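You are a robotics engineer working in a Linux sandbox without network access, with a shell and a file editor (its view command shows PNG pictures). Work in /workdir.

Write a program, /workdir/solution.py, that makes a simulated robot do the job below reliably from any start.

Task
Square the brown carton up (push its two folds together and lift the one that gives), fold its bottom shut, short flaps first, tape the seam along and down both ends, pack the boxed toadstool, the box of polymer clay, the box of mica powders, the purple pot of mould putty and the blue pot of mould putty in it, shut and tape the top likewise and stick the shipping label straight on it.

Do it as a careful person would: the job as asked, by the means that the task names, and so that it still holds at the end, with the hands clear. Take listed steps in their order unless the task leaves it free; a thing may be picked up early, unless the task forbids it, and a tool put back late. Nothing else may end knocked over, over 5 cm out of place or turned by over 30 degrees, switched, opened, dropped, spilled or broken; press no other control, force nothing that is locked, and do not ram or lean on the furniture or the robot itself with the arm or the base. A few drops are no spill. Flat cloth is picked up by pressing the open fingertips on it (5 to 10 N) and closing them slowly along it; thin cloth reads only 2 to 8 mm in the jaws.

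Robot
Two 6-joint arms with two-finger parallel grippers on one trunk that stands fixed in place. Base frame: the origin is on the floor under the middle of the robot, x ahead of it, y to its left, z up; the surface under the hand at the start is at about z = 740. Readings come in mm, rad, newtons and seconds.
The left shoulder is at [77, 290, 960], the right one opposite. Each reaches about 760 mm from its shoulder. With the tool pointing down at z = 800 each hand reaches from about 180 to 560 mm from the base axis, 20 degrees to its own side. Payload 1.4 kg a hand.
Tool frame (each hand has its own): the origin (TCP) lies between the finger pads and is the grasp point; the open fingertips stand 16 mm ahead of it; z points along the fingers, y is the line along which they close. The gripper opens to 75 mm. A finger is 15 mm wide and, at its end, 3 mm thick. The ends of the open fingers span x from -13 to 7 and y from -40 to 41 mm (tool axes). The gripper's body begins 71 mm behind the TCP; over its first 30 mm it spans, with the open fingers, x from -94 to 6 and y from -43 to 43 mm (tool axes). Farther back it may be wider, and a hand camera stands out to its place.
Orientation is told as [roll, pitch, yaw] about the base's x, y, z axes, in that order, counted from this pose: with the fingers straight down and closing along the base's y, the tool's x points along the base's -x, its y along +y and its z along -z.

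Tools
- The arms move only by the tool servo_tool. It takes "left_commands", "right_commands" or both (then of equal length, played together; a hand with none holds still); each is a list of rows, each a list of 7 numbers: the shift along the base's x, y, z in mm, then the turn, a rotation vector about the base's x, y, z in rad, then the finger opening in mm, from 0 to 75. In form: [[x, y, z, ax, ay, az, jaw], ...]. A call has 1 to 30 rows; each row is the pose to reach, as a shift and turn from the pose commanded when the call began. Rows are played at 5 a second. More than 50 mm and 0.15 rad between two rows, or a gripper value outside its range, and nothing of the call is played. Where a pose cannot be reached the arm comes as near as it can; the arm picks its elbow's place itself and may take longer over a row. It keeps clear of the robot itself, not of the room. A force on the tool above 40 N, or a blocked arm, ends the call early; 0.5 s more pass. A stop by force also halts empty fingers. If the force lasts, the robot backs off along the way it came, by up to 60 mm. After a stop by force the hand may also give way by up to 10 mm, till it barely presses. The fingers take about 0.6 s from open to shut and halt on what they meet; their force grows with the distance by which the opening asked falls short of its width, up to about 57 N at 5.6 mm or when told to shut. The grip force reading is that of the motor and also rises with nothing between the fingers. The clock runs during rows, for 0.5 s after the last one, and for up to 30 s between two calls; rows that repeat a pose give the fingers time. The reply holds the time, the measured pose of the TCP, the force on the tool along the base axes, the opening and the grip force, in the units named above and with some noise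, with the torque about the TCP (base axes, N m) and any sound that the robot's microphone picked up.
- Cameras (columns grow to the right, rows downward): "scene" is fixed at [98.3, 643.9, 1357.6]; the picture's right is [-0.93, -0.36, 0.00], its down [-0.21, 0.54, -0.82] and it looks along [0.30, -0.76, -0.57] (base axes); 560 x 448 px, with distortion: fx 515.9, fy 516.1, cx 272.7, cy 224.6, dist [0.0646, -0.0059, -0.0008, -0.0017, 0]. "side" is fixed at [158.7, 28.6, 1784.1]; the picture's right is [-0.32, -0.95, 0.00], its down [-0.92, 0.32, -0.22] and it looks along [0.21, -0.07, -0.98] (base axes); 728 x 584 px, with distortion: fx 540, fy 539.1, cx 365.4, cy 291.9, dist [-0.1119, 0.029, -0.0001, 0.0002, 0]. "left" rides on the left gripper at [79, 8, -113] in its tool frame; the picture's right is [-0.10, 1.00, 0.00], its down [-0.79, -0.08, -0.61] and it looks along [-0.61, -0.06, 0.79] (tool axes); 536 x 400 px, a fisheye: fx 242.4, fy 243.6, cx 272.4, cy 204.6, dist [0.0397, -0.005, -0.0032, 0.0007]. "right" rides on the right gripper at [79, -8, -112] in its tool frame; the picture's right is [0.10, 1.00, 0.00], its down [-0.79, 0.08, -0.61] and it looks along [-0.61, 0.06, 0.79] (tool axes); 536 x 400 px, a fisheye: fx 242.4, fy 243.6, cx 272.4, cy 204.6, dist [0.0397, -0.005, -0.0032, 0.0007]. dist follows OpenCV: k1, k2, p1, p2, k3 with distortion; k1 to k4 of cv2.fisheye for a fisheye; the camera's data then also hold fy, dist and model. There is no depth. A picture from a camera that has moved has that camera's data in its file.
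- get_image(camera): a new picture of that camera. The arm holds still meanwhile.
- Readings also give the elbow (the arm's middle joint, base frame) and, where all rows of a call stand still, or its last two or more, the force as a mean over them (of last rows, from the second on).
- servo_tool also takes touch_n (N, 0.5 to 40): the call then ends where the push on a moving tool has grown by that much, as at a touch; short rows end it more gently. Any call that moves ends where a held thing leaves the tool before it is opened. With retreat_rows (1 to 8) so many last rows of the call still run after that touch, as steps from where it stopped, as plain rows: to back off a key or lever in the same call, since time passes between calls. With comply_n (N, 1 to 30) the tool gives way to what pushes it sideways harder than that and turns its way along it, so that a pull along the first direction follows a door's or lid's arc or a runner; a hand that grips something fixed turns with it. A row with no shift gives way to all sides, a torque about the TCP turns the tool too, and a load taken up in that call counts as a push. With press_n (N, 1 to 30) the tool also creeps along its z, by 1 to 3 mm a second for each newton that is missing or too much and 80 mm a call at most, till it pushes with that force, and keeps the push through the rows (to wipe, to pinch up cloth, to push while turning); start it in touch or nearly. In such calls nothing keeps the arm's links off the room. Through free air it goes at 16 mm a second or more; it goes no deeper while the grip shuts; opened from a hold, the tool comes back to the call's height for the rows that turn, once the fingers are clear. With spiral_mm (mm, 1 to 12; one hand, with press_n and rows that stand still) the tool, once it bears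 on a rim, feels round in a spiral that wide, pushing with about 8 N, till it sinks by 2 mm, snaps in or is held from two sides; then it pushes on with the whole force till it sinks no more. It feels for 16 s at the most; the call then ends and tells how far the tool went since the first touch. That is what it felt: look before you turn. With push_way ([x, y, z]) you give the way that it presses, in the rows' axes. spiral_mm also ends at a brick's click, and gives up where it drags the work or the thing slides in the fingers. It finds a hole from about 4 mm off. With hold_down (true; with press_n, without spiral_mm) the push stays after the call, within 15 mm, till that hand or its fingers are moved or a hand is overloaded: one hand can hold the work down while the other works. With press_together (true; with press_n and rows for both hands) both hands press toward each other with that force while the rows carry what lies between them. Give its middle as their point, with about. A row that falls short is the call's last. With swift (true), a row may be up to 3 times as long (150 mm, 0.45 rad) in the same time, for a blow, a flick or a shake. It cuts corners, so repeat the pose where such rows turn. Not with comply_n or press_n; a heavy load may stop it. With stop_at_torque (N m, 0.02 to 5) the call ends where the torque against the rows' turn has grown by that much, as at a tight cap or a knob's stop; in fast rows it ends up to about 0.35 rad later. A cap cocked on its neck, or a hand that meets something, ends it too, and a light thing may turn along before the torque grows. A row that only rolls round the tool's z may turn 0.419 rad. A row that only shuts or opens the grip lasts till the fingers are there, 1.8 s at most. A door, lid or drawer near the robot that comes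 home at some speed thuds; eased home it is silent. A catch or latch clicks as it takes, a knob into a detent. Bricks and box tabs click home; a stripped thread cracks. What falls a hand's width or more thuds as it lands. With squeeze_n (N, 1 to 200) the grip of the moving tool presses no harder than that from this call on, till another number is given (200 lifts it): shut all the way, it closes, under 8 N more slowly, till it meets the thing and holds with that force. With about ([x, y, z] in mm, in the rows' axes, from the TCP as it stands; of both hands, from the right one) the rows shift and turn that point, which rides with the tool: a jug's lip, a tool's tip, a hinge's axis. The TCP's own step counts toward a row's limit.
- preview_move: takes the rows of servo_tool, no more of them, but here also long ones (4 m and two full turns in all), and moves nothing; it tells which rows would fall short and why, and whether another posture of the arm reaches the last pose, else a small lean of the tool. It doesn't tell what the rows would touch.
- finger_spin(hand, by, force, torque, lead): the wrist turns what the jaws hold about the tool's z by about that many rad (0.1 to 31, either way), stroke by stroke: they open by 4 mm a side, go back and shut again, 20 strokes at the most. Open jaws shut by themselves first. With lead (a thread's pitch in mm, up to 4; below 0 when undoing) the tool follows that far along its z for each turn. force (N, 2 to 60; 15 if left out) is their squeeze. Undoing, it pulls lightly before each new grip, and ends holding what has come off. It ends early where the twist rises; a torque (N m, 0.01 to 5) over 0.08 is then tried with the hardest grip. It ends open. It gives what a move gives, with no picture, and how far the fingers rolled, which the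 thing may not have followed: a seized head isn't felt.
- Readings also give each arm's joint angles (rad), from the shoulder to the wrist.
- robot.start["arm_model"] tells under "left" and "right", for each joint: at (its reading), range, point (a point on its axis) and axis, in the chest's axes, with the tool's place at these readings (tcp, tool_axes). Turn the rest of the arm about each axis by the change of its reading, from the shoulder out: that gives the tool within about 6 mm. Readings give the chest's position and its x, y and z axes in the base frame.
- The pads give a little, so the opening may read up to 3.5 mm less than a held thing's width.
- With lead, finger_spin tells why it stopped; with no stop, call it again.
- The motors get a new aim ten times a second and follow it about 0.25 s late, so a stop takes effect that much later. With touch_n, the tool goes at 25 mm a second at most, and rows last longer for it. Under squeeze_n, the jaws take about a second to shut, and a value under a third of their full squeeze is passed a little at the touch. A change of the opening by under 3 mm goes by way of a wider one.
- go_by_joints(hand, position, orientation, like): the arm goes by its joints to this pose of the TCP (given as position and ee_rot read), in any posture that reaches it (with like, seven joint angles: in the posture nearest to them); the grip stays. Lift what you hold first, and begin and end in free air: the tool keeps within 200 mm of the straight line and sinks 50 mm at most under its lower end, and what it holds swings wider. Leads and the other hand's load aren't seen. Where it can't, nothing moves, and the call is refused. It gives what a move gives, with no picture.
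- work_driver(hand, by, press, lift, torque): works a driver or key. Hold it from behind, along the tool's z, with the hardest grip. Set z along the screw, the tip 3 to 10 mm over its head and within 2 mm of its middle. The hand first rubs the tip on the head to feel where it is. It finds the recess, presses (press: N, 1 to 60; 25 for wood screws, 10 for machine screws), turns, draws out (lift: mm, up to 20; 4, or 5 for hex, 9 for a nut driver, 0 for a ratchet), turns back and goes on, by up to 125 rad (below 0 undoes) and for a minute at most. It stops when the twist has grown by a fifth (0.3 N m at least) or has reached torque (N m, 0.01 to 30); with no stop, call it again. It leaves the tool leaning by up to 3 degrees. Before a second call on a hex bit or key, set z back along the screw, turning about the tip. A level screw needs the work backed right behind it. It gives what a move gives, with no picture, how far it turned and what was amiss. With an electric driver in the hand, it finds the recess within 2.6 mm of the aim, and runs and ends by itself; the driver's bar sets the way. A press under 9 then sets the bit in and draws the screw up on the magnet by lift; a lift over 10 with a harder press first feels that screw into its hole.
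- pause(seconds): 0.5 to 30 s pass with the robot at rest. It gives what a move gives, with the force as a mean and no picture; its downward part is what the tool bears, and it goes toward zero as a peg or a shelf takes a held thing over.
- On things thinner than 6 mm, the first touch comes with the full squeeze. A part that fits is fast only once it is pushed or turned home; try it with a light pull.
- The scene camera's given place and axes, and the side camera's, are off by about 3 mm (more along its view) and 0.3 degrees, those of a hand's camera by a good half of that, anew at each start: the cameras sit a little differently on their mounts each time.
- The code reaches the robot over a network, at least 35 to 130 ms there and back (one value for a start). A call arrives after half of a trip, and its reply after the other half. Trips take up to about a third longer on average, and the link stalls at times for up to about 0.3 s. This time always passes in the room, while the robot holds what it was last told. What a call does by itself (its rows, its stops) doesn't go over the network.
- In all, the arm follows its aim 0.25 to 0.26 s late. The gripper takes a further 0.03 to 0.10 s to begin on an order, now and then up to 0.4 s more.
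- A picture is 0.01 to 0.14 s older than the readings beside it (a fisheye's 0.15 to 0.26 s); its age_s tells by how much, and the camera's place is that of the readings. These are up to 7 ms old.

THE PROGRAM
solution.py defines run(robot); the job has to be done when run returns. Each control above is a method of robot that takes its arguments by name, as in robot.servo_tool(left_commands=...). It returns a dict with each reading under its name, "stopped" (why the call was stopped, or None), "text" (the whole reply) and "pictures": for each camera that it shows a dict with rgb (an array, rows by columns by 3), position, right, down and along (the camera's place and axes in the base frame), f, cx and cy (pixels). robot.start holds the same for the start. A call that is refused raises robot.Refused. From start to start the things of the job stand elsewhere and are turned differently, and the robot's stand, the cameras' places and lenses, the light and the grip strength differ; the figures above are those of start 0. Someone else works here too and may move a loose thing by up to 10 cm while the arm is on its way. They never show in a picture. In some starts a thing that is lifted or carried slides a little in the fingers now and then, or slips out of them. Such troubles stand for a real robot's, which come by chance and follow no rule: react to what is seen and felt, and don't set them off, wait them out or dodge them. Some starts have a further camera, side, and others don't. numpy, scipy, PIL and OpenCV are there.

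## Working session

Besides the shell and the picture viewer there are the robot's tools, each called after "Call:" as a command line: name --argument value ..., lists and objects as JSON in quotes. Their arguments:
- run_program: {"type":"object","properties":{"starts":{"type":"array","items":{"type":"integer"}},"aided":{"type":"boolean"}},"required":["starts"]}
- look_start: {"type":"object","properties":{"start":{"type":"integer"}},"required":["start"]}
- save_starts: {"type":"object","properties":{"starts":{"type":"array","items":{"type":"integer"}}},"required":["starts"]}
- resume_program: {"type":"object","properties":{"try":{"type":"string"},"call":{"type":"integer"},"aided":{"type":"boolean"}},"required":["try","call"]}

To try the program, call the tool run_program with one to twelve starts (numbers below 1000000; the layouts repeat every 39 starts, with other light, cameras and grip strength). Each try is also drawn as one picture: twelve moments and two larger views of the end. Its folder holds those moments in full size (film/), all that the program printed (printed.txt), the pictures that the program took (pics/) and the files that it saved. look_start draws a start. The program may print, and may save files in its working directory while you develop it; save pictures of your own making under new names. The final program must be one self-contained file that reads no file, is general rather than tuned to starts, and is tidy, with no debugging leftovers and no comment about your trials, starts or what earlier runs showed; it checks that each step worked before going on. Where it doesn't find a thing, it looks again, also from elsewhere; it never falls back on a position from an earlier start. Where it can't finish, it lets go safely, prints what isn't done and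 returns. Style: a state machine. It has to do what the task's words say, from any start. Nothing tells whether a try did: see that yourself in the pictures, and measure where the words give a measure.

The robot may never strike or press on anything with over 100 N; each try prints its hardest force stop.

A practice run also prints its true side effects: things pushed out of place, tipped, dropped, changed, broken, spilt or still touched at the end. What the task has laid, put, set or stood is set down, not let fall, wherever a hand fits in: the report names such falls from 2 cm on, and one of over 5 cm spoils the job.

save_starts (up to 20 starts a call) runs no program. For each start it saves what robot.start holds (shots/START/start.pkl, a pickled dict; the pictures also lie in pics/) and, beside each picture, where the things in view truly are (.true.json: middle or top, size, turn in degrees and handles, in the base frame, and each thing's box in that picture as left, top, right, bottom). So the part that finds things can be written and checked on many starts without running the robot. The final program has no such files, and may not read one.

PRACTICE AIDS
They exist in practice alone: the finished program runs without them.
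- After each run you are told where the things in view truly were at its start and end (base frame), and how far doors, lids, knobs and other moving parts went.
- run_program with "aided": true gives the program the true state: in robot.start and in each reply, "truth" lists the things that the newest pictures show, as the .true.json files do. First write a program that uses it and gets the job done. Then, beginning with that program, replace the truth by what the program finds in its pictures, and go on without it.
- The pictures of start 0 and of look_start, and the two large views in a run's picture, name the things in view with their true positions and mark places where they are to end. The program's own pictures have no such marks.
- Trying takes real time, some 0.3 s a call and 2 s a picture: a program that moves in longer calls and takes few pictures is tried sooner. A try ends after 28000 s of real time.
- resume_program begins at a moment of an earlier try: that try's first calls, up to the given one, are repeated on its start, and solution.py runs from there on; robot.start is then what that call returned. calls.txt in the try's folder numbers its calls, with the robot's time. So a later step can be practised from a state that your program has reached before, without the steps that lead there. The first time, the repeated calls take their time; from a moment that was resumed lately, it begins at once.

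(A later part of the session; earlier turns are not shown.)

View /tmp/m.png

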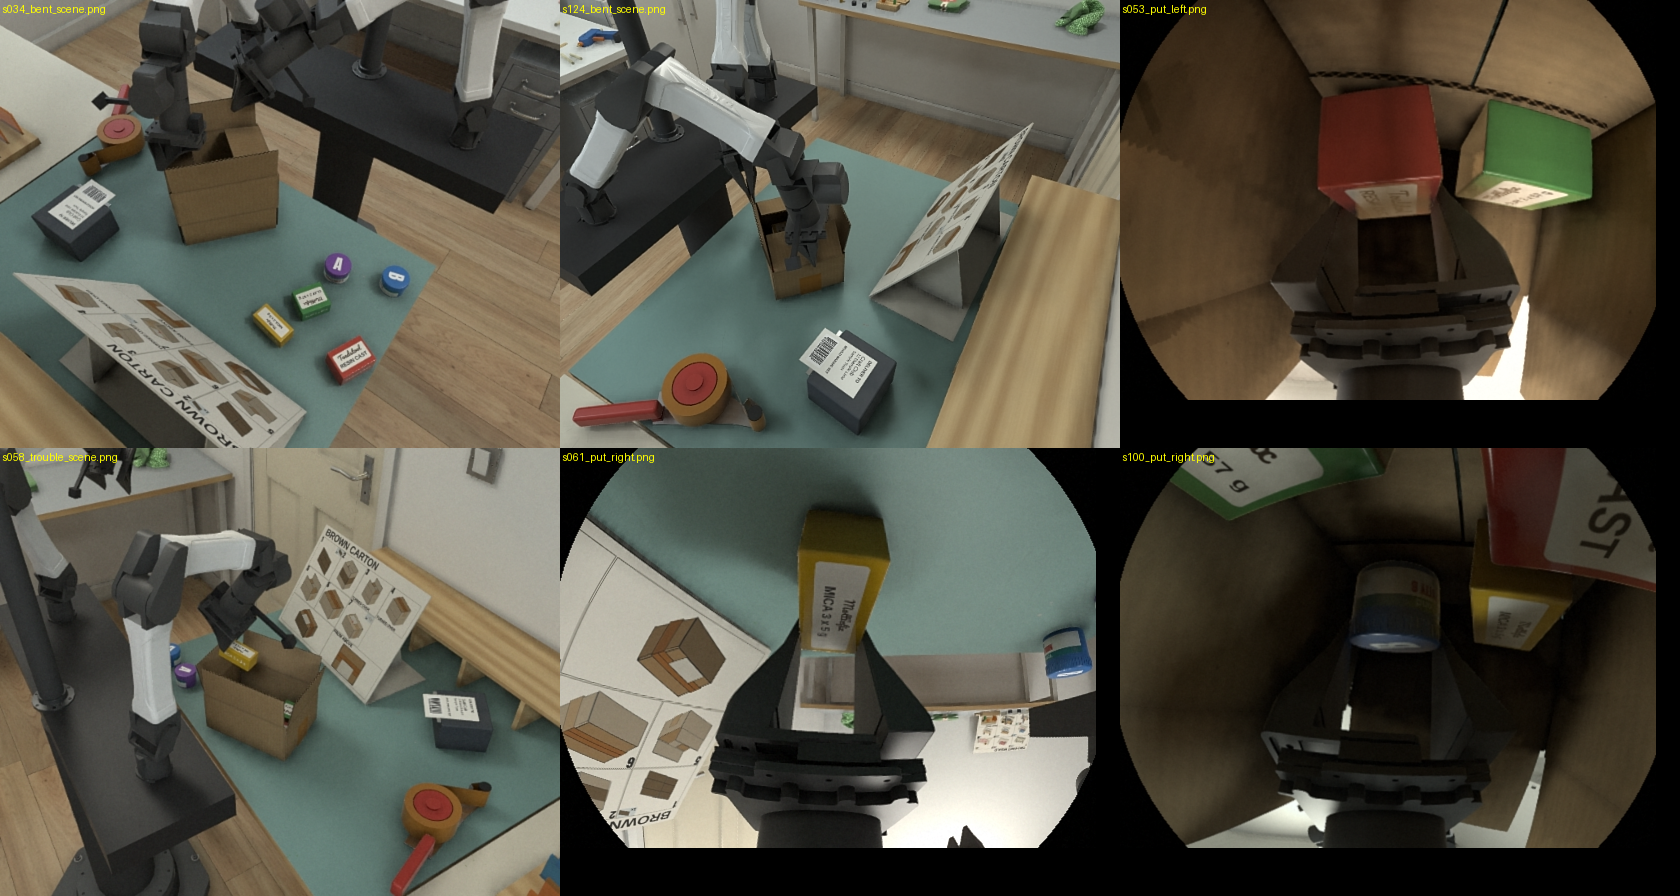

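```bash
cd /workdir && wc -l src/*.py && cat src/10_geometry.py src/20_arm.py
```

```text
   235 src/10_geometry.py
   285 src/20_arm.py
   281 src/30_things.py
   331 src/40_eyes.py
   886 src/50_job.py
  2018 total
import math
from collections import Counter, namedtuple
from contextlib import suppress
from copy import copy
from dataclasses import dataclass, field, replace
from functools import cached_property

import cv2
import numpy as np
from scipy.spatial.transform import Rotation, Slerp

X, Y, Z = LEVEL = np.eye(3)
DOWN = np.diag([-1.0, 1.0, -1.0])
NO_PUSH = np.zeros(3)
RANDOM = np.random.default_rng(0)


class Trouble(Exception):
    """A step did not work out."""


# ---------------------------------------------------------------- geometry

def vec(*values):
    return np.array(values, float)


def norm(v):
    return np.linalg.norm(v, axis=-1)


def unit(v):
    v = np.asarray(v, float)
    return v / norm(v)[..., None]


def sin(degrees):
    return np.sin(np.radians(degrees))


def cos(degrees):
    return np.cos(np.radians(degrees))


def bearing(v):
    return math.degrees(math.atan2(v[1], v[0]))


def rot(v):
    """Rotation matrix of a rotation vector."""
    return cv2.Rodrigues(np.asarray(v, float))[0]


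def rotvec(R):
    return Rotation.from_matrix(R).as_rotvec()


def turn(axis, degrees):
    return rot(unit(axis) * math.radians(degrees))


def about(axis, angle):
    """Rotations by angles in rad about the axis numbered 0, 1 or 2."""
    i, j = (axis + 1) % 3, (axis + 2) % 3
    R = np.zeros(np.shape(angle) + (3, 3))
    R[..., axis, axis] = 1
    R[..., i, i] = R[..., j, j] = np.cos(angle)
    R[..., j, i] = np.sin(angle)
    R[..., i, j] = -R[..., j, i]
    return R


def tool_axes(z, y=None, x=None):
    """Tool orientation with the fingers along z, and y (or x) as near as can be to the one given."""
    z = unit(z)
    y = np.cross(z, x) if y is None else y
    y = unit(y - z * np.dot(y, z))
    return np.column_stack([np.cross(y, z), y, z])


def closing_along(line, step=6):
    """All tool orientations whose fingers close along a line."""
    first = tool_axes(np.cross(line, vec(0.3, 0.5, 0.8)), y=line)
    return np.array([turn(line, a) @ first @ turn(Z, b) for a in range(0, 360, step) for b in (0, 180)])


NUDGES = np.array([turn(turn(Z, a) @ X, b) for b in range(0, 60, 3) for a in range(0, 360, 20)])
ANY_WAY = Rotation.random(8000, random_state=1).as_matrix()


class Chain:
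    """Kinematics of one arm: a turning base, three pitch joints, a wrist yaw and a roll. Takes arrays of poses."""
    JOINTS = [0, 1, 3, 4, 5, 6]
    SHOULDER, UPPER, FORE, LINK = 20.0, 264.0, vec(245, 0, 60), 74.0
    WRIST = vec(-44, 0, -166.3)
    AHEAD = np.array([[0.0, 0, 1], [0, 1, 0], [-1, 0, 0]])

    def __init__(self, start, side):
        model = start["arm_model"][side]
        self.sign = 1 if side == "left" else -1
        self.base = vec(*model["point"][0][:2], model["point"][1][2]) + start["chest position"]
        low, high = np.array(model["range"])[self.JOINTS].T
        self.low = low + vec(0.1, -0.6 - low[1], 0.36, 0.07, 0.1, 0.12)
        self.high = high - vec(0.1, 0.1, 0.1, 0.07, 0.1, 0.12)
        self.tilt = LEVEL

    def moved(self, error):
        """The same arm on a base that is shifted (three values) and tilted (two)."""
        chain = copy(self)
        chain.base, chain.tilt = self.base + error[:3], rot((*error[3:], 0))
        return chain

    def forward(self, q):
        """The TCP, the tool's axes, and a point and the axis of each joint."""
        s = self.sign
        q = np.moveaxis(q, -1, 0)
        plane = self.tilt @ about(2, -s * q[0])
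        link = plane @ about(1, q[1] + q[2] + q[3] - math.pi / 2)
        hand = link @ about(2, s * (q[4] - math.pi / 2))
        R = hand @ about(0, -s * q[5]) @ self.AHEAD
        shoulder = self.base + self.SHOULDER * plane[..., 0]
        elbow = shoulder + self.UPPER * (plane @ about(1, q[1]))[..., 2]
        pitch = elbow + plane @ about(1, q[1] + q[2] - math.pi / 2) @ self.FORE
        wrist = pitch + self.LINK * link[..., 0]
        points = np.broadcast_arrays(self.base, shoulder, elbow, pitch, wrist, wrist)
        axes = np.broadcast_arrays(-s * Z, *[plane[..., 1]] * 3, s * link[..., 2], -s * hand[..., 0])
        return wrist - R @ self.WRIST, R, np.stack(points, -2), np.stack(axes, -2)

    def inverse(self, p, R):
        """Joint angles for a pose of the TCP, whatever their limits; the elbow's goes below zero out of reach."""
        s = self.sign
        x, y, z = np.moveaxis((p + R @ self.WRIST - self.base) @ self.tilt, -1, 0)
        heading = np.arctan2(y, x)
        M = about(2, -heading) @ self.tilt.T @ R @ self.AHEAD.T
        pitch = np.arctan2(-M[..., 2, 0], M[..., 0, 0])
        out = np.hypot(x, y) - self.SHOULDER - self.LINK * np.cos(pitch)
        up = z + self.LINK * np.sin(pitch)
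        fore, crank = norm(self.FORE), math.atan2(self.FORE[2], self.FORE[0])
        c = (out * out + up * up - self.UPPER ** 2 - fore ** 2) / (2 * self.UPPER * fore)
        bend = np.arccos(np.clip(c, -1, 1)) - 2 * np.maximum(c - 1, 0)
        lift = np.arctan2(out, up) - np.arctan2(fore * np.sin(bend), self.UPPER + fore * np.cos(bend))
        return np.stack([-s * heading, lift, bend + crank, pitch - lift - bend - crank + math.pi / 2,
                         math.pi / 2 + s * np.arcsin(np.clip(M[..., 1, 0], -1, 1)),
                         -s * np.arctan2(-M[..., 1, 2], M[..., 1, 1])], -1)

    def slack(self, q):
        """The least distance (rad) of any joint from its limits."""
        return np.minimum(q - self.low, self.high - q).min(-1)


class Block:
    """An oriented box of some colour."""
    SIGNS = np.array([(i, j, k) for i in (-1, 1) for j in (-1, 1) for k in (-1, 1)])

    def __init__(self, colour, centre, size, axes=LEVEL):
        self.colour, self.centre, self.half, self.axes = colour, np.array(centre, float), np.array(size, float) / 2, axes

    def beyond(self, local):
        return np.abs(local) - self.half

    def distance(self, points):
        """How far points lie outside it; below zero inside."""
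        d = self.beyond((points - self.centre) @ self.axes)
        inside = np.minimum(np.maximum(np.maximum(d[..., 0], d[..., 1]), d[..., 2]), 0)
        np.maximum(d, 0, out=d)
        return np.sqrt(np.einsum("...i,...i", d, d)) + inside

    def corners(self):
        return self.centre + (self.SIGNS * self.half) @ self.axes.T

    def spans(self, origin, rays):
        """For each ray and each of the three limits the middle and half the length of the stretch within it."""
        return -origin / rays, self.half / np.abs(rays)

    def entry(self, origin, rays):
        """How far rays from one origin go till they meet it."""
        middle, half = self.spans((origin - self.centre) @ self.axes, rays @ self.axes + 1e-9)
        first, last = (middle - half).max(-1), (middle + half).min(-1)
        return np.where((first < last) & (first > 0), first, np.inf)

    def outline(self):
        points, tangents = [], []
        for axis, half in zip(np.eye(3), self.half):
            count = int(math.sqrt(half) * 1.3) * (half > 5)
            for corner in self.SIGNS[self.SIGNS @ axis < 0] * self.half:
                points.append(corner + np.outer((2 * np.arange(count) + 1) / max(count, 1) * half, axis))
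                tangents.append(np.tile(axis, (count, 1)))
        return np.concatenate(points), np.concatenate(tangents)

    def edges(self):
        """Points on its edges, and the edges' directions there."""
        points, tangents = self.outline()
        return self.centre + points @ self.axes.T, tangents @ self.axes.T


class Drum(Block):
    """A cylinder about its third axis."""

    def beyond(self, local):
        out = norm(local[..., :2]) - self.half[0]
        return np.stack([out, np.minimum(out, 0), np.abs(local[..., 2]) - self.half[2]], -1)

    def spans(self, origin, rays):
        middle, half = super().spans(origin, rays)
        square = (rays[:, :2] ** 2).sum(-1, keepdims=True)
        middle[:, :2] = -(rays[:, :2] @ origin[:2, None]) / square
        half[:, :2] = np.sqrt(np.maximum(middle[:, :1] ** 2 - (origin[:2] @ origin[:2] - self.half[0] ** 2) / square, 0))
        return middle, half

    def outline(self):
        axes = about(2, np.radians(np.arange(0, 720, 12)))
        return axes[:, :, 0] * self.half[0] + np.outer(np.repeat((-1, 1), 30), self.half[2] * Z), axes[:, :, 1]


def all_of(sets):
    """Joins tuples of arrays part by part."""
    return [np.concatenate(part) for part in zip(*sets)]


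def gaps(centres, radii, blocks):
    """For each ball the gap to the nearest block."""
    flat = centres.reshape(-1, 3)
    least = np.full(len(flat), 500.0)
    for block in blocks:
        np.minimum(least, block.distance(flat), out=least)
    return least.reshape(centres.shape[:-1]) - radii


def gaps_between(centres, radii, others, other_radii):
    """For each ball the gap to the nearest of some other balls."""
    square = ((centres ** 2).sum(-1)[..., None] + (others ** 2).sum(-1)[..., None, :]
              - 2 * centres @ np.swapaxes(others, -1, -2))
    return (np.sqrt(np.maximum(square, 0)) - other_radii).min(-1) - radii


# ---------------------------------------------------------------- the arms

TIP, PAD = vec(-3, 0, 16), vec(-3, 0, 4)
# The hand as balls (x, y, z, radius) in the tool frame; a finger's y counts from its inner face.
FINGER = np.array([(-8, 2, 14, 2), (2, 2, 14, 2), (0, 3, 0, 4), (-1, 5, -15, 5), (-4, 8, -32, 8), (-8, 12, -54, 12),
                   (-20, 3, 1, 4), (-33, 4, -13, 5), (-46, 6, -28, 7), (-62, 10, -44, 10), (-83, 12, -57, 12),
                   (-18, 6, -20, 7), (-25, 10, -40, 10), (-45, 12, -55, 12)], float)
PALM = np.array([(x, y, -76, 12) for x in (-83, -58, -32, -6) for y in (-30, 30)]
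                + [(-83, 0, -76, 12), (-6, 0, -76, 12), (-88, 0, -97, 12), (-45, 0, -105, 29), (-45, 0, -140, 29),
                   (-44, 0, -170, 29), (84, 8, -119, 16)] + [(x, 3 + x / 14, -121, 7) for x in range(-6, 66, 11)], float)
# What a hand carries: the thing as it lay, the point and the tool's axes of the grip in the thing's frame, and in the
# tool frame its mass (kg), where that acts, and its shape as balls.
Load = namedtuple("Load", "thing point axes mass middle balls", defaults=(None, None, None, 0.0, TIP, np.zeros((0, 4))))


class Arm:
    """One soft arm: its calibration, its shape, and the pose that it was last sent to."""
    FRICTION = vec(4, 10, 9, 7, 8, 7) / 1000
    STIFFNESS = vec(80, 80, 80, 10, 10, 10)
    FLEX = vec(0, 0.9, 0.9, 4.6, 4, 4) / 1000
    PLAY = vec(2.5, 0.6, 0.3, 0.3, 1.3, 1) / 1000
    idle = astray = False

    def __init__(self, start, side):
        self.side = side
        self.chain = self.nominal = Chain(start, side)
        self.sign, self.base = self.chain.sign, self.chain.base
        self.aside = vec(310, 470 * self.sign, 1080), turn(Z, 35 * self.sign) @ turn(Y, -40) @ DOWN
        self.offset, self.way = np.zeros(6), np.zeros(6)
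        self.load, self.point = Load(), TIP
        self.read(start)
        self.jaw, self.sent = self.width, self.read_pose
        self.rest_where_it_is()

    def read(self, reply):
        s = self.side
        self.q = np.array(reply[s + "_joint angles"])[Chain.JOINTS]
        self.read_pose = (np.array(reply[s + "_position"]),
                          Rotation.from_euler("xyz", reply[s + "_ee_rot"]).as_matrix() @ DOWN)
        self.force = np.array(reply[s + "_contact_force"])
        self.width = reply[s + "_grip_width"]

    def rest_where_it_is(self):
        self.push = NO_PUSH
        self.aim = self.true_angles()
        self.p, self.R = self.pose()

    def calibrate(self, error):
        """Takes over the offsets of the six joints and the errors of the base."""
        self.aim = self.aim + error[:6] - self.offset
        self.offset, self.chain = error[:6], self.nominal.moved(error[6:])
        self.p, self.R = self.pose(self.aim)

    def torques(self, q, push):
        """Joint torques (N m) from the arm's own weight, and from its load and from what it pushes on."""
        p, R, o, axes = self.chain.forward(q)
        middles = np.array([(o[1] + o[2]) / 2, (o[2] + o[3]) / 2, (o[3] + o[4]) / 2, o[5], p + R @ vec(-44, 0, -100),
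                            p + R @ self.load.middle, p + R @ self.point])
        forces = np.vstack([np.outer([1.3, 1.0, 0.45, 0.4, 0.6, self.load.mass], -9.8 * Z), -push])
        each = (np.cross(middles[:, None] - o, forces[:, None]) * axes).sum(-1) / 1000
        return np.tril(each[:5], 1).sum(0), each[5:].sum(0)

    def true_angles(self):
        return self.q + self.offset + self.FLEX * sum(self.torques(self.q, self.push)) - self.PLAY * self.way

    def pose(self, q=None):
        """Where the steered point truly is, and the tool's axes."""
        p, R = self.chain.forward(self.true_angles() if q is None else q)[:2]
        return p + R @ self.point, R

    def steer(self, point):
        """Make this point of the tool frame the one that waypoints refer to."""
        self.p, self.point = self.p + self.R @ (point - self.point), point

    def carry(self, thing, point, axes):
        """From now on a thing is in the hand; the steered point and the tool's axes are given in the thing's frame."""
        balls = np.column_stack([self.point + (thing.balls[:, :3] - point) @ axes, thing.balls[:, 3]])
        self.load = Load(thing, point, axes, thing.mass, self.point + (thing.balance - point) @ axes, balls)

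    def angles(self, p, R):
        return self.chain.inverse(p - R @ self.point, R)

    def slack(self, q):
        return self.chain.slack(q - self.offset)

    def eased(self, p, R):
        """The tool's axes, tilted no more than it takes to reach a place."""
        return NUDGES[np.minimum(self.slack(self.angles(p, NUDGES @ R)), 0).argmax()] @ R

    def strain(self, q, push):
        """How far a push bends the arm; from 1 on, the robot takes it for blocked at the end of a call."""
        p, R = self.chain.forward(np.array([q, q - self.torques(q, push)[1] / self.STIFFNESS]))[:2]
        return max(norm(p[0] - p[1]) / 100, norm(rotvec(R[0] @ R[1].T)) / 0.3)

    def command(self, q, push):
        """The pose to send so that the arm truly comes to these angles and pushes there with that force."""
        self.way = np.clip(self.way + (q - self.aim) / 0.004, -1, 1)
        self.aim = q
        own, outer = self.torques(q, push)
        q = q - self.offset - self.FLEX * (own + outer) + (self.FRICTION + self.PLAY) * self.way - outer / self.STIFFNESS
        return self.nominal.forward(np.clip(q, self.chain.low - 0.02, self.chain.high + 0.02))[:2]

    def hand_balls(self, jaw):
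        finger = FINGER + vec(0, jaw / 2, 0, 0)
        return np.vstack([finger, finger * vec(1, -1, 1, 1), PALM * vec(1, self.sign, 1, 1), self.load.balls])

    def balls(self, q=None, jaw=None):
        """Centres and radii of balls that fill the hand, its load and the arm."""
        p, R, o, axes = self.chain.forward(self.aim if q is None else q)
        hand = self.hand_balls(self.width if jaw is None else jaw)
        shoulder, elbow, pitch, wrist = np.moveaxis(o[..., 1:5, :], -2, 0)
        side = self.sign * axes[..., 4, :]
        crank = elbow + 0.24 * np.cross(pitch - elbow, axes[..., 2, :])
        limb = ([(wrist + 62 * side, 39), ((wrist + pitch) / 2 + 35 * side, 38), (pitch, 42), (elbow, 48)]
                + [(crank + t * (pitch - crank), 36) for t in (0, 0.2, 0.4, 0.6, 0.8)]
                + [(shoulder + t * (elbow - shoulder), 38) for t in (0.55, 0.78)])
        centres = np.concatenate([p[..., None, :] + hand[:, :3] @ np.swapaxes(R, -1, -2),
                                  np.stack([c for c, _ in limb], -2)], -2)
        return centres, np.r_[hand[:, 3], [r for _, r in limb]]

    def room_wanted(self):
        """The gap that each ball should keep: little at the fingertips, whose place is best known."""
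        hand = self.hand_balls(0)
        return np.r_[np.clip(0.15 * norm(hand[:, :3] - self.point), 3, 16), np.full(11, 22)]

    def rate(self, points, axes, jaw, blocks, touched=(), others=None):
        """Rates strokes, given as points (T, 3) or (N, T, 3) and tool axes (N, T, 3, 3): 1 is roomy, 0 just possible.

        The balls at the steered point may meet the touched blocks. others are balls (T, M, 3) with their radii."""
        q = self.angles(points, axes)
        score = self.slack(q).min(-1) / 0.25
        able = np.flatnonzero(score > 0)
        score[score <= 0] -= 100
        if len(able):
            centres, radii = self.balls(q[able], jaw)
            wanted = self.room_wanted()
            gap = gaps(centres, radii, blocks)
            far = wanted > 3
            gap[..., far] = np.minimum(gap[..., far], gaps(centres[..., far, :], radii[far], touched))
            if others is not None:
                gap = np.minimum(gap, gaps_between(centres, radii, *others) - 12)
            score[able] = np.minimum(score[able], (gap / wanted).min((-1, -2)))
        return np.minimum(score, 0.9 + 0.1 * score)

    def route(self, goal, jaw, blocks, others):
        """Joint angles to pass on the way to a goal so that the arm keeps clear; None if there are none."""
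        start, steps = self.aim, np.linspace(0, 1, 9)[:, None]
        weights = vec(450, 450, 400, 260, 200, 120)

        def gap(q):
            centres, radii = self.balls(q, jaw)
            return np.minimum(gaps(centres, radii, blocks), gaps_between(centres, radii, *others) - 12)

        at_ends = gap(np.array([start, goal]))

        def cost(vias):
            nodes = np.concatenate([np.tile(start, (len(vias), 1, 1)), vias, np.tile(goal, (len(vias), 1, 1))], 1)
            legs = np.diff(nodes, axis=1)
            q = (nodes[:, :-1, None] + steps * legs[:, :, None]).reshape(len(vias), -1, 6)
            wanted = np.minimum(at_ends[0] + 0.1 * norm((q - start) * weights)[..., None] - 2,
                                at_ends[1] + 0.1 * norm((q - goal) * weights)[..., None] - 2)
            lack = np.maximum(np.minimum(wanted, 28) - gap(q), 0).max(-1)
            return norm(legs * weights).sum(-1) + 60 * lack.max(-1) + 10 * lack.sum(-1), lack.max(-1)

        best = np.array([(2 * start + goal) / 3, (start + 2 * goal) / 3])
        (least,), (lack,) = cost(best[None])
        ends = [self.pose(q) for q in (start, goal)]
        for attempt, spread in enumerate((110, 80, 50, 30, 20, 150, 60, 30, 15)):
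            if lack < 1 or (attempt == 5 and lack < 12):
                break
            vias = best + RANDOM.normal(size=(50, 2, 6)) * spread / weights * (RANDOM.random((50, 2, 1)) < 0.8)
            if attempt == 0:
                raised = [[self.angles(p + up * Z - back * R[:, 2], R) for p, R in ends]
                          for up in (0, 50, 100, 160, 230) for back in (0, 60, 130)]
                vias = np.concatenate([vias, raised])
            vias = np.clip(vias, self.chain.low + self.offset, self.chain.high + self.offset)
            costs, lacks = cost(vias)
            k = costs.argmin()
            if costs[k] < least:
                best, least, lack = vias[k], costs[k], lacks[k]
        return [*best, goal] if lack < 24 else None


class Rig:
    """Both arms, moved together."""

    def __init__(self, robot):
        self.robot, self.heard = robot, ""
        self.left, self.right = self.arms = [Arm(robot.start, s) for s in ("left", "right")]

    def other(self, arm):
        return self.right if arm is self.left else self.left

    def take(self, reply):
        for arm in self.arms:
            arm.read(reply)
        self.heard += "".join(line for line in reply["text"].splitlines() if line.startswith("heard"))
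        return reply

    def wait(self, seconds):
        self.take(self.robot.pause(seconds=seconds))

    def move(self, paths, speed=100, spin=0.5):
        """Straight moves. paths maps arms to waypoints (place, axes, jaw, push); what is None or left out stays."""
        rows = {arm: [] for arm in paths}
        last = {arm: (arm.p, arm.R, arm.jaw, arm.push) for arm in paths}
        for i in range(max(map(len, paths.values()))):
            goals, count = {}, 1
            for arm, path in paths.items():
                given = tuple(path[min(i, len(path) - 1)]) + (None,) * 4
                goal = goals[arm] = [old if new is None else new for old, new in zip(last[arm], given)]
                goal[1] = arm.eased(*goal[:2])
                if i >= len(path) - 1:
                    goal[3] = goal[3] / max(1, arm.strain(arm.angles(*goal[:2]), goal[3]) / 0.85)
                count = max(count, math.ceil(5 * max(norm(goal[0] - last[arm][0]) / speed,
                                                     norm(rotvec(goal[1] @ last[arm][1].T)) / spin,
                                                     norm(goal[3] - last[arm][3]) / 6)))
            for arm, (p, R, jaw, push) in goals.items():
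                p0, R0, jaw0, push0 = last[arm]
                for t in np.arange(1, count + 1) / count:
                    q = arm.angles(p0 + t * (p - p0), rot(t * rotvec(R @ R0.T)) @ R0)
                    if arm.slack(q) < -0.08:
                        raise Trouble(f"the {arm.side} hand cannot reach {p.round()}")
                    rows[arm].append((q, jaw0 + t * (jaw - jaw0), push0 + t * (push - push0)))
            last = goals
        self.play(rows)

    def follow(self, arm, route, jaw, speed):
        """Takes an arm through a list of joint angles."""
        rows, q0 = [], arm.aim
        for q in route:
            count = math.ceil(5 * max(norm(arm.pose(q)[0] - arm.pose(q0)[0]) / speed, norm(q - q0) * 250 / speed, 0.1))
            rows += [(q0 + t * (q - q0), jaw if rows else arm.jaw, NO_PUSH) for t in np.arange(1, count + 1) / count]
            q0 = q
        self.play({arm: rows})

    def play(self, rows):
        """Plays rows (joint angles, jaw, push), cut into calls that the robot accepts."""
        arms = list(rows)
        queue = list(zip(*[[arm.command(q, push) + (arm.strain(q, push), jaw) for q, jaw, push in rows[arm]]
                           for arm in arms]))
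        for arm in arms:
            q, arm.jaw, arm.push = rows[arm][-1]
            (arm.p, arm.R), arm.idle = arm.pose(q), False
        fine, before = [], [arm.sent for arm in arms]
        while queue:
            steps = [(row[0] - p, rotvec(row[1] @ R.T)) for row, (p, R) in zip(queue[0], before)]
            if any(norm(shift) > 48 or norm(twist) > 0.14 for shift, twist in steps):
                queue.insert(0, [(p + shift / 2, rot(twist / 2) @ R, *row[2:])
                                 for (shift, twist), (p, R), row in zip(steps, before, queue[0])])
            else:
                fine.append(queue.pop(0))
                before = [row[:2] for row in fine[-1]]
        while fine:
            count = next((i for i, pair in enumerate(fine) if i == 30
                          or any(norm(rotvec(row[1] @ arm.sent[1].T)) > 1.2 for row, arm in zip(pair, arms))), len(fine))
            if count < len(fine):
                count = next((i for i in range(count, 0, -1) if all(row[2] < 0.8 for row in fine[i - 1])), count)
            batch, fine = fine[:count], fine[count:]
            reply = self.take(self.robot.servo_tool(**{
                arm.side + "_commands": [np.r_[p - arm.sent[0], rotvec(R @ arm.sent[1].T), np.clip(jaw, 0, 75)].tolist()
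                                         for p, R, _, jaw in column] for arm, column in zip(arms, zip(*batch))}))
            for arm, row in zip(arms, batch[-1]):
                arm.sent = row[:2]
            note(self, reply, batch[-1])  # DEBUG
            if reply["stopped"] or "out of reach" in reply["text"]:
                for arm in arms:
                    arm.sent, arm.astray = arm.read_pose, "commanded pose is now the measured" not in reply["text"]
                    arm.rest_where_it_is()
                self.resync()
                raise Trouble(reply["stopped"] or "a pose is out of reach")

    def resync(self):
        """After a call that fell short, makes the poses reached the commanded ones; in tight places that has to wait."""
        for arm in self.arms:
            if arm.astray:
                reply, pose = self.take(self.robot.pause(seconds=0.5)), arm.read_pose
                with suppress(self.robot.Refused):
                    self.take(self.robot.go_by_joints(hand=arm.side, **{
                        name: list(reply[f"{arm.side}_{reading}"])
                        for name, reading in (("position", "position"), ("orientation", "ee_rot"), ("like", "joint angles"))}))
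                    arm.sent, arm.astray = pose, False
                arm.rest_where_it_is()
```

```bash
cd /workdir && cat src/30_things.py
```

```text
# ---------------------------------------------------------------- the things of the job

TABLE = 740.0
SIDES = LEFT, RIGHT, FAR, NEAR = "left", "right", "far", "near"
LYING, BOTTOM_UP, ON_ITS_BACK, UPRIGHT = 0, 90, 180, 270
DARK, TEAL, BROWN, ORANGE, YELLOW, RED, GREEN, BLUE, PURPLE, WHITE, UNSEEN = range(11)
TRUNK = [Block(DARK, (0, 0, 790), (334, 940, 200)), Drum(DARK, (-57, 0, 1200), (80, 80, 700)),
         Drum(DARK, (60, 300, 890), (140, 140, 200)), Drum(DARK, (60, -300, 890), (140, 140, 200))]
UNEXPLORED = [Block(DARK, (600, 0, TABLE), (1000, 2000, 200))]


@dataclass(eq=False)
class Thing:
    """Something of known shape. PARTS lists its solids: kind, colour, middle, size and orientation in its own frame."""
    x: float = 0.0
    y: float = 0.0
    heading: float = 0.0
    level: float = TABLE
    pitch: float = 0.0
    roll: float = 0.0
    posture: np.ndarray = field(default_factory=LEVEL.copy)
    PARTS = ()
    name = ""

    @cached_property
    def axes(self):
        return turn(Z, self.heading) @ turn(Y, self.pitch) @ turn(X, self.roll) @ self.posture

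    @property
    def origin(self):
        return vec(self.x, self.y, self.level)

    middle = origin

    def at(self, point):
        return self.origin + point @ self.axes.T

    def close_to(self, other):
        return norm(self.origin - other.origin) < 12 and cos(self.heading - other.heading) > cos(8)

    def riding(self, before, after):
        """Where it is when what it stands in has moved."""
        angle = after.heading - before.heading
        x, y, _ = after.origin + turn(Z, angle) @ (self.origin - before.origin)
        return replace(self, x=x, y=y, heading=self.heading + angle)

    def solids(self, parts):
        axes = self.axes
        return [kind(colour, self.at(middle), size, axes @ own) for kind, colour, middle, size, own in parts]

    def looks(self):
        """The solids by which it is recognised."""
        return self.solids(self.PARTS)

    def blocks(self):
        """The solids that the arms keep clear of."""
        return self.looks()

    def bulk(self):
        """The solids by which it is searched for."""
        return self.looks()

    def postures(self):
        """The ways in which it may lie after a mishap, each with the turns to be tried."""
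        return [(self, range(0, 360, 8))]


class Table(Thing):
    """The table top, from its front left corner on."""
    PARTS = [(Block, TEAL, (330, -440, -0.5), (660, 880, 1), LEVEL)]

    def blocks(self):
        return self.solids([(Block, TEAL, (500, -900, -100), (1000, 1800, 200), LEVEL)])

    def margin(self, points):
        """How far points lie within its edges."""
        ahead, left, _ = np.moveaxis((points - self.origin) @ self.axes, -1, 0)
        return np.minimum(ahead, 440 - abs(left + 440))

    def bears(self, points):
        return self.margin(points) > 0


class Leaflet(Thing):
    """The instructions on their stand."""
    PARTS = [(Block, WHITE, (-29, 0, 132.5), (2, 420, 297), turn(Y, 27))]


class Printer(Thing):
    """The label printer, from the middle of the label on it; the label's free end points against the heading."""
    PARTS = [(Block, DARK, (30.6, 0, 36), (108, 118, 72), LEVEL), (Block, WHITE, (0, 0, 75), (115.5, 76.8, 0.5), LEVEL)]
    name = "label printer"

    def blocks(self):
        return self.solids([(Block, DARK, (26, 0, 37), (118, 120, 74), LEVEL)])


class Label(Thing):
    PARTS = [(Block, WHITE, (0, 0, 0), (115.5, 76.8, 0.5), LEVEL)]
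    name, mass, balance = "label", 0.0, 0 * Z
    balls = np.array([(x, y, -10, 25) for x in (0, 40) for y in (-20, 20)], float)


@dataclass(eq=False)
class Carton(Thing):
    """The opened carton, with the angle between its walls and how far the four flaps at its upper end are folded in.
    Its axes point toward its left end, toward its bottom, and across."""
    corner: float = 90.0
    left: float = 0.0
    right: float = 0.0
    far: float = 0.0
    near: float = 0.0
    name = "carton"

    @property
    def middle(self):
        below = 127 if self.roll < ON_ITS_BACK else 52.5
        return vec(self.x, self.y, TABLE + (75 * sin(self.corner) + 3.5) * abs(cos(self.roll)) + below * abs(sin(self.roll)))

    @property
    def up(self):
        """The direction toward the end that is worked on."""
        return self.axes[:, 1] * (1 if self.roll < ON_ITS_BACK else -1)

    @property
    def across(self):
        """The direction of the short walls."""
        return self.axes @ vec(-cos(self.corner), 0, sin(self.corner)) * (1 if self.roll < ON_ITS_BACK else -1)

    def frame(self):
        """The middle of the upper end, the direction toward the left end, and that toward the far side."""
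        t = self.axes[:, 0]
        return self.middle + 50.5 * Z, t, np.cross(t, Z)

    def side(self, k):
        """A wall's middle, its outward normal and its width."""
        t, bottom, _ = self.axes.T
        offset, along, width = (107 * t, self.across, 154) if k in (LEFT, RIGHT) else (77 * self.across, t, 214)
        offset = offset if k in (LEFT, FAR) else -offset
        out = np.cross(along, bottom)
        return self.middle + offset, out * np.sign(out @ offset), width

    def on_flap(self, k, angle, radius, gap=0.0):
        """A point on the middle line of an upper flap at that angle, and the flap's outward normal."""
        (middle, out, _), up = self.side(k), self.up
        normal = out * cos(angle) + up * sin(angle)
        hinge = middle + (47 if k in (LEFT, RIGHT) else 50.5) * up
        return hinge + radius * (up * cos(angle) - out * sin(angle)) + gap * normal, normal

    def walls(self):
        up, ends = self.up, (-127 if self.roll < ON_ITS_BACK else -50.5, 50.5)
        return [Block(BROWN, middle + np.mean(ends) * up, (4, np.ptp(ends), width),
                      np.column_stack([out, up, np.cross(out, up)])) for middle, out, width in map(self.side, SIDES)]

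    def body(self):
        return self.walls() + [Block(BROWN, self.middle, (170, 101, 120), self.axes)]

    def flap(self, k, angle=None):
        middle, normal = self.on_flap(k, getattr(self, k) if angle is None else angle, 38)
        _, out, width = self.side(k)
        along = np.cross(self.up, out)
        return Block(BROWN, middle, (4, width - 6, 76), np.column_stack([normal, along, np.cross(normal, along)]))

    def looks(self):
        return self.walls() + [self.flap(k) for k in SIDES]

    def blocks(self):
        return self.looks() + self.body()[4:]

    def bulk(self):
        low, high = -127 if self.roll < ON_ITS_BACK else -50.5, 50.5 + 76 * cos(max(self.far, self.near))
        return [Block(BROWN, self.middle + (low + high) / 2 * self.up + s * self.across,
                      (217, high - low, 53 * sin(self.corner)), self.axes) for s in (-52, 0, 52)]

    def postures(self):
        if self.roll == LYING:
            poses = [Flat(self.x, self.y, self.heading), *[replace(self, corner=a) for a in (25, 50, 78)]]
        elif self.roll == BOTTOM_UP:
            poses = [self, Carton(self.x, self.y, self.heading, corner=self.corner)]
        else:
            poses = [replace(self, roll=UPRIGHT), replace(self, roll=ON_ITS_BACK)]
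        return [(pose, range(-90, 90, 6)) for pose in poses]

    def with_flap(self, k, angle):
        return replace(self, **{k: angle})

    def flattened(self):
        x, y, _ = self.at((75 * cos(self.corner) - 75) * X)
        return Flat(x, y, self.heading)

    def shut(self):
        return replace(self, **dict.fromkeys(SIDES, 90))

    def sheared(self, corner, held):
        """What it becomes when the angle between its walls changes while one wall stays."""
        x, y, _ = self.middle + self.side(held)[0] - replace(self, corner=corner).side(held)[0]
        return replace(self, x=x, y=y, corner=corner)

    def on_the_way(self, goal, count):
        return [replace(self, **{name: getattr(self, name) * (1 - s) + getattr(goal, name) * s
                                 for name in ("x", "y", "heading", "roll")}) for s in np.linspace(0, 1, count)]


class Flat(Thing):
    """The carton as it lies flat."""
    PARTS = [(Block, BROWN, (along, 0, height), size, turn(Y, slope))
             for along, height, slope, width, length in ((75, 2.4, 0, 210, 252.4), (-75, 11.2, 0, 210, 252.4),
                                                         (105, 8.6, 2, 150, 245.2), (-105, 5.1, 2, 150, 245.2))
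             for size in ((width, 101, 3.5), (width - 8, length, 3.5))]
    name, corner = "carton", 0

    def blocks(self):
        return self.solids([(Block, BROWN, (0, 0, 6), (362, 253, 12), LEVEL)])

    def postures(self):
        return self.opened(0).postures()

    def flattened(self):
        return self

    def opened(self, corner):
        """What it becomes when its right fold is raised."""
        x, y, _ = self.at((75 - 75 * cos(corner)) * X)
        return Carton(x, y, self.heading, corner=corner)


class Gun(Thing):
    """The tape gun on its side. Its frame has the origin under the roll's middle, x along the handle toward the nose."""
    PARTS = [(Drum, ORANGE, (0, 0, 28.7), (108, 108, 48.5), LEVEL), (Drum, RED, (0, 0, 28.7), (75.7, 75.7, 51), LEVEL),
             (Block, RED, (-124, -27, 28), (128, 20.5, 29), LEVEL)]
    GRIP, ROLLER = vec(-92, -27, 26.7), vec(105, -60, 28)
    name, width, leeway, mass, balance = "tape gun", 22, 43, 0.45, vec(-19, -12, 29)
    balls = np.array([(105, -60, 29, 27), (65, -40, 29, 27), (0, 0, 29, 58), (-130, -27, 29, 20), (-178, -27, 29, 20)], float)

    def blocks(self):
        return self.solids(self.PARTS[::2] + [(Block, DARK, (75, -44, 29), (92, 26, 58), turn(Z, -28))])


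@dataclass(eq=False)
class Item(Thing):
    """A thing to be packed."""
    name: str = ""
    colour: int = RED
    size: tuple = ()
    leeway, mass, balance = 24, 0.1, 20 * Z

    @property
    def width(self):
        return self.size[1]

    @property
    def balls(self):
        return np.array([(0, 0, self.size[2] - 15, self.size[0] / 2)])

    @property
    def round(self):
        return self.size[0] == self.size[1]

    @property
    def top(self):
        return vec(self.x, self.y, self.level + self.size[2])

    def looks(self):
        middle = self.top - self.size[2] / 2 * Z
        if self.colour in (BLUE, PURPLE):
            return [Drum(self.colour, middle, sorted(self.size)[::-1], self.axes @ turn(X, 0 if self.round else 90))]
        return [Block(self.colour, middle, self.size, self.axes)]

    def postures(self):
        low, wide, long = sorted(self.size)
        poses = [replace(self, size=size) for size in dict.fromkeys(((long, wide, low), (long, low, wide), (wide, low, long)))]
        return [(pose, (0,) if pose.round else range(0, 180, 10)) for pose in poses]


GOODS = [Item(name="box of polymer clay", colour=GREEN, size=(62, 54, 34)),
         Item(name="boxed toadstool", colour=RED, size=(72, 52, 42)),
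         Item(name="box of mica powders", colour=YELLOW, size=(76, 36, 32)),
         Item(name="purple pot of mould putty", colour=PURPLE, size=(54, 54, 42)),
         Item(name="blue pot of mould putty", colour=BLUE, size=(54, 54, 42))]
```

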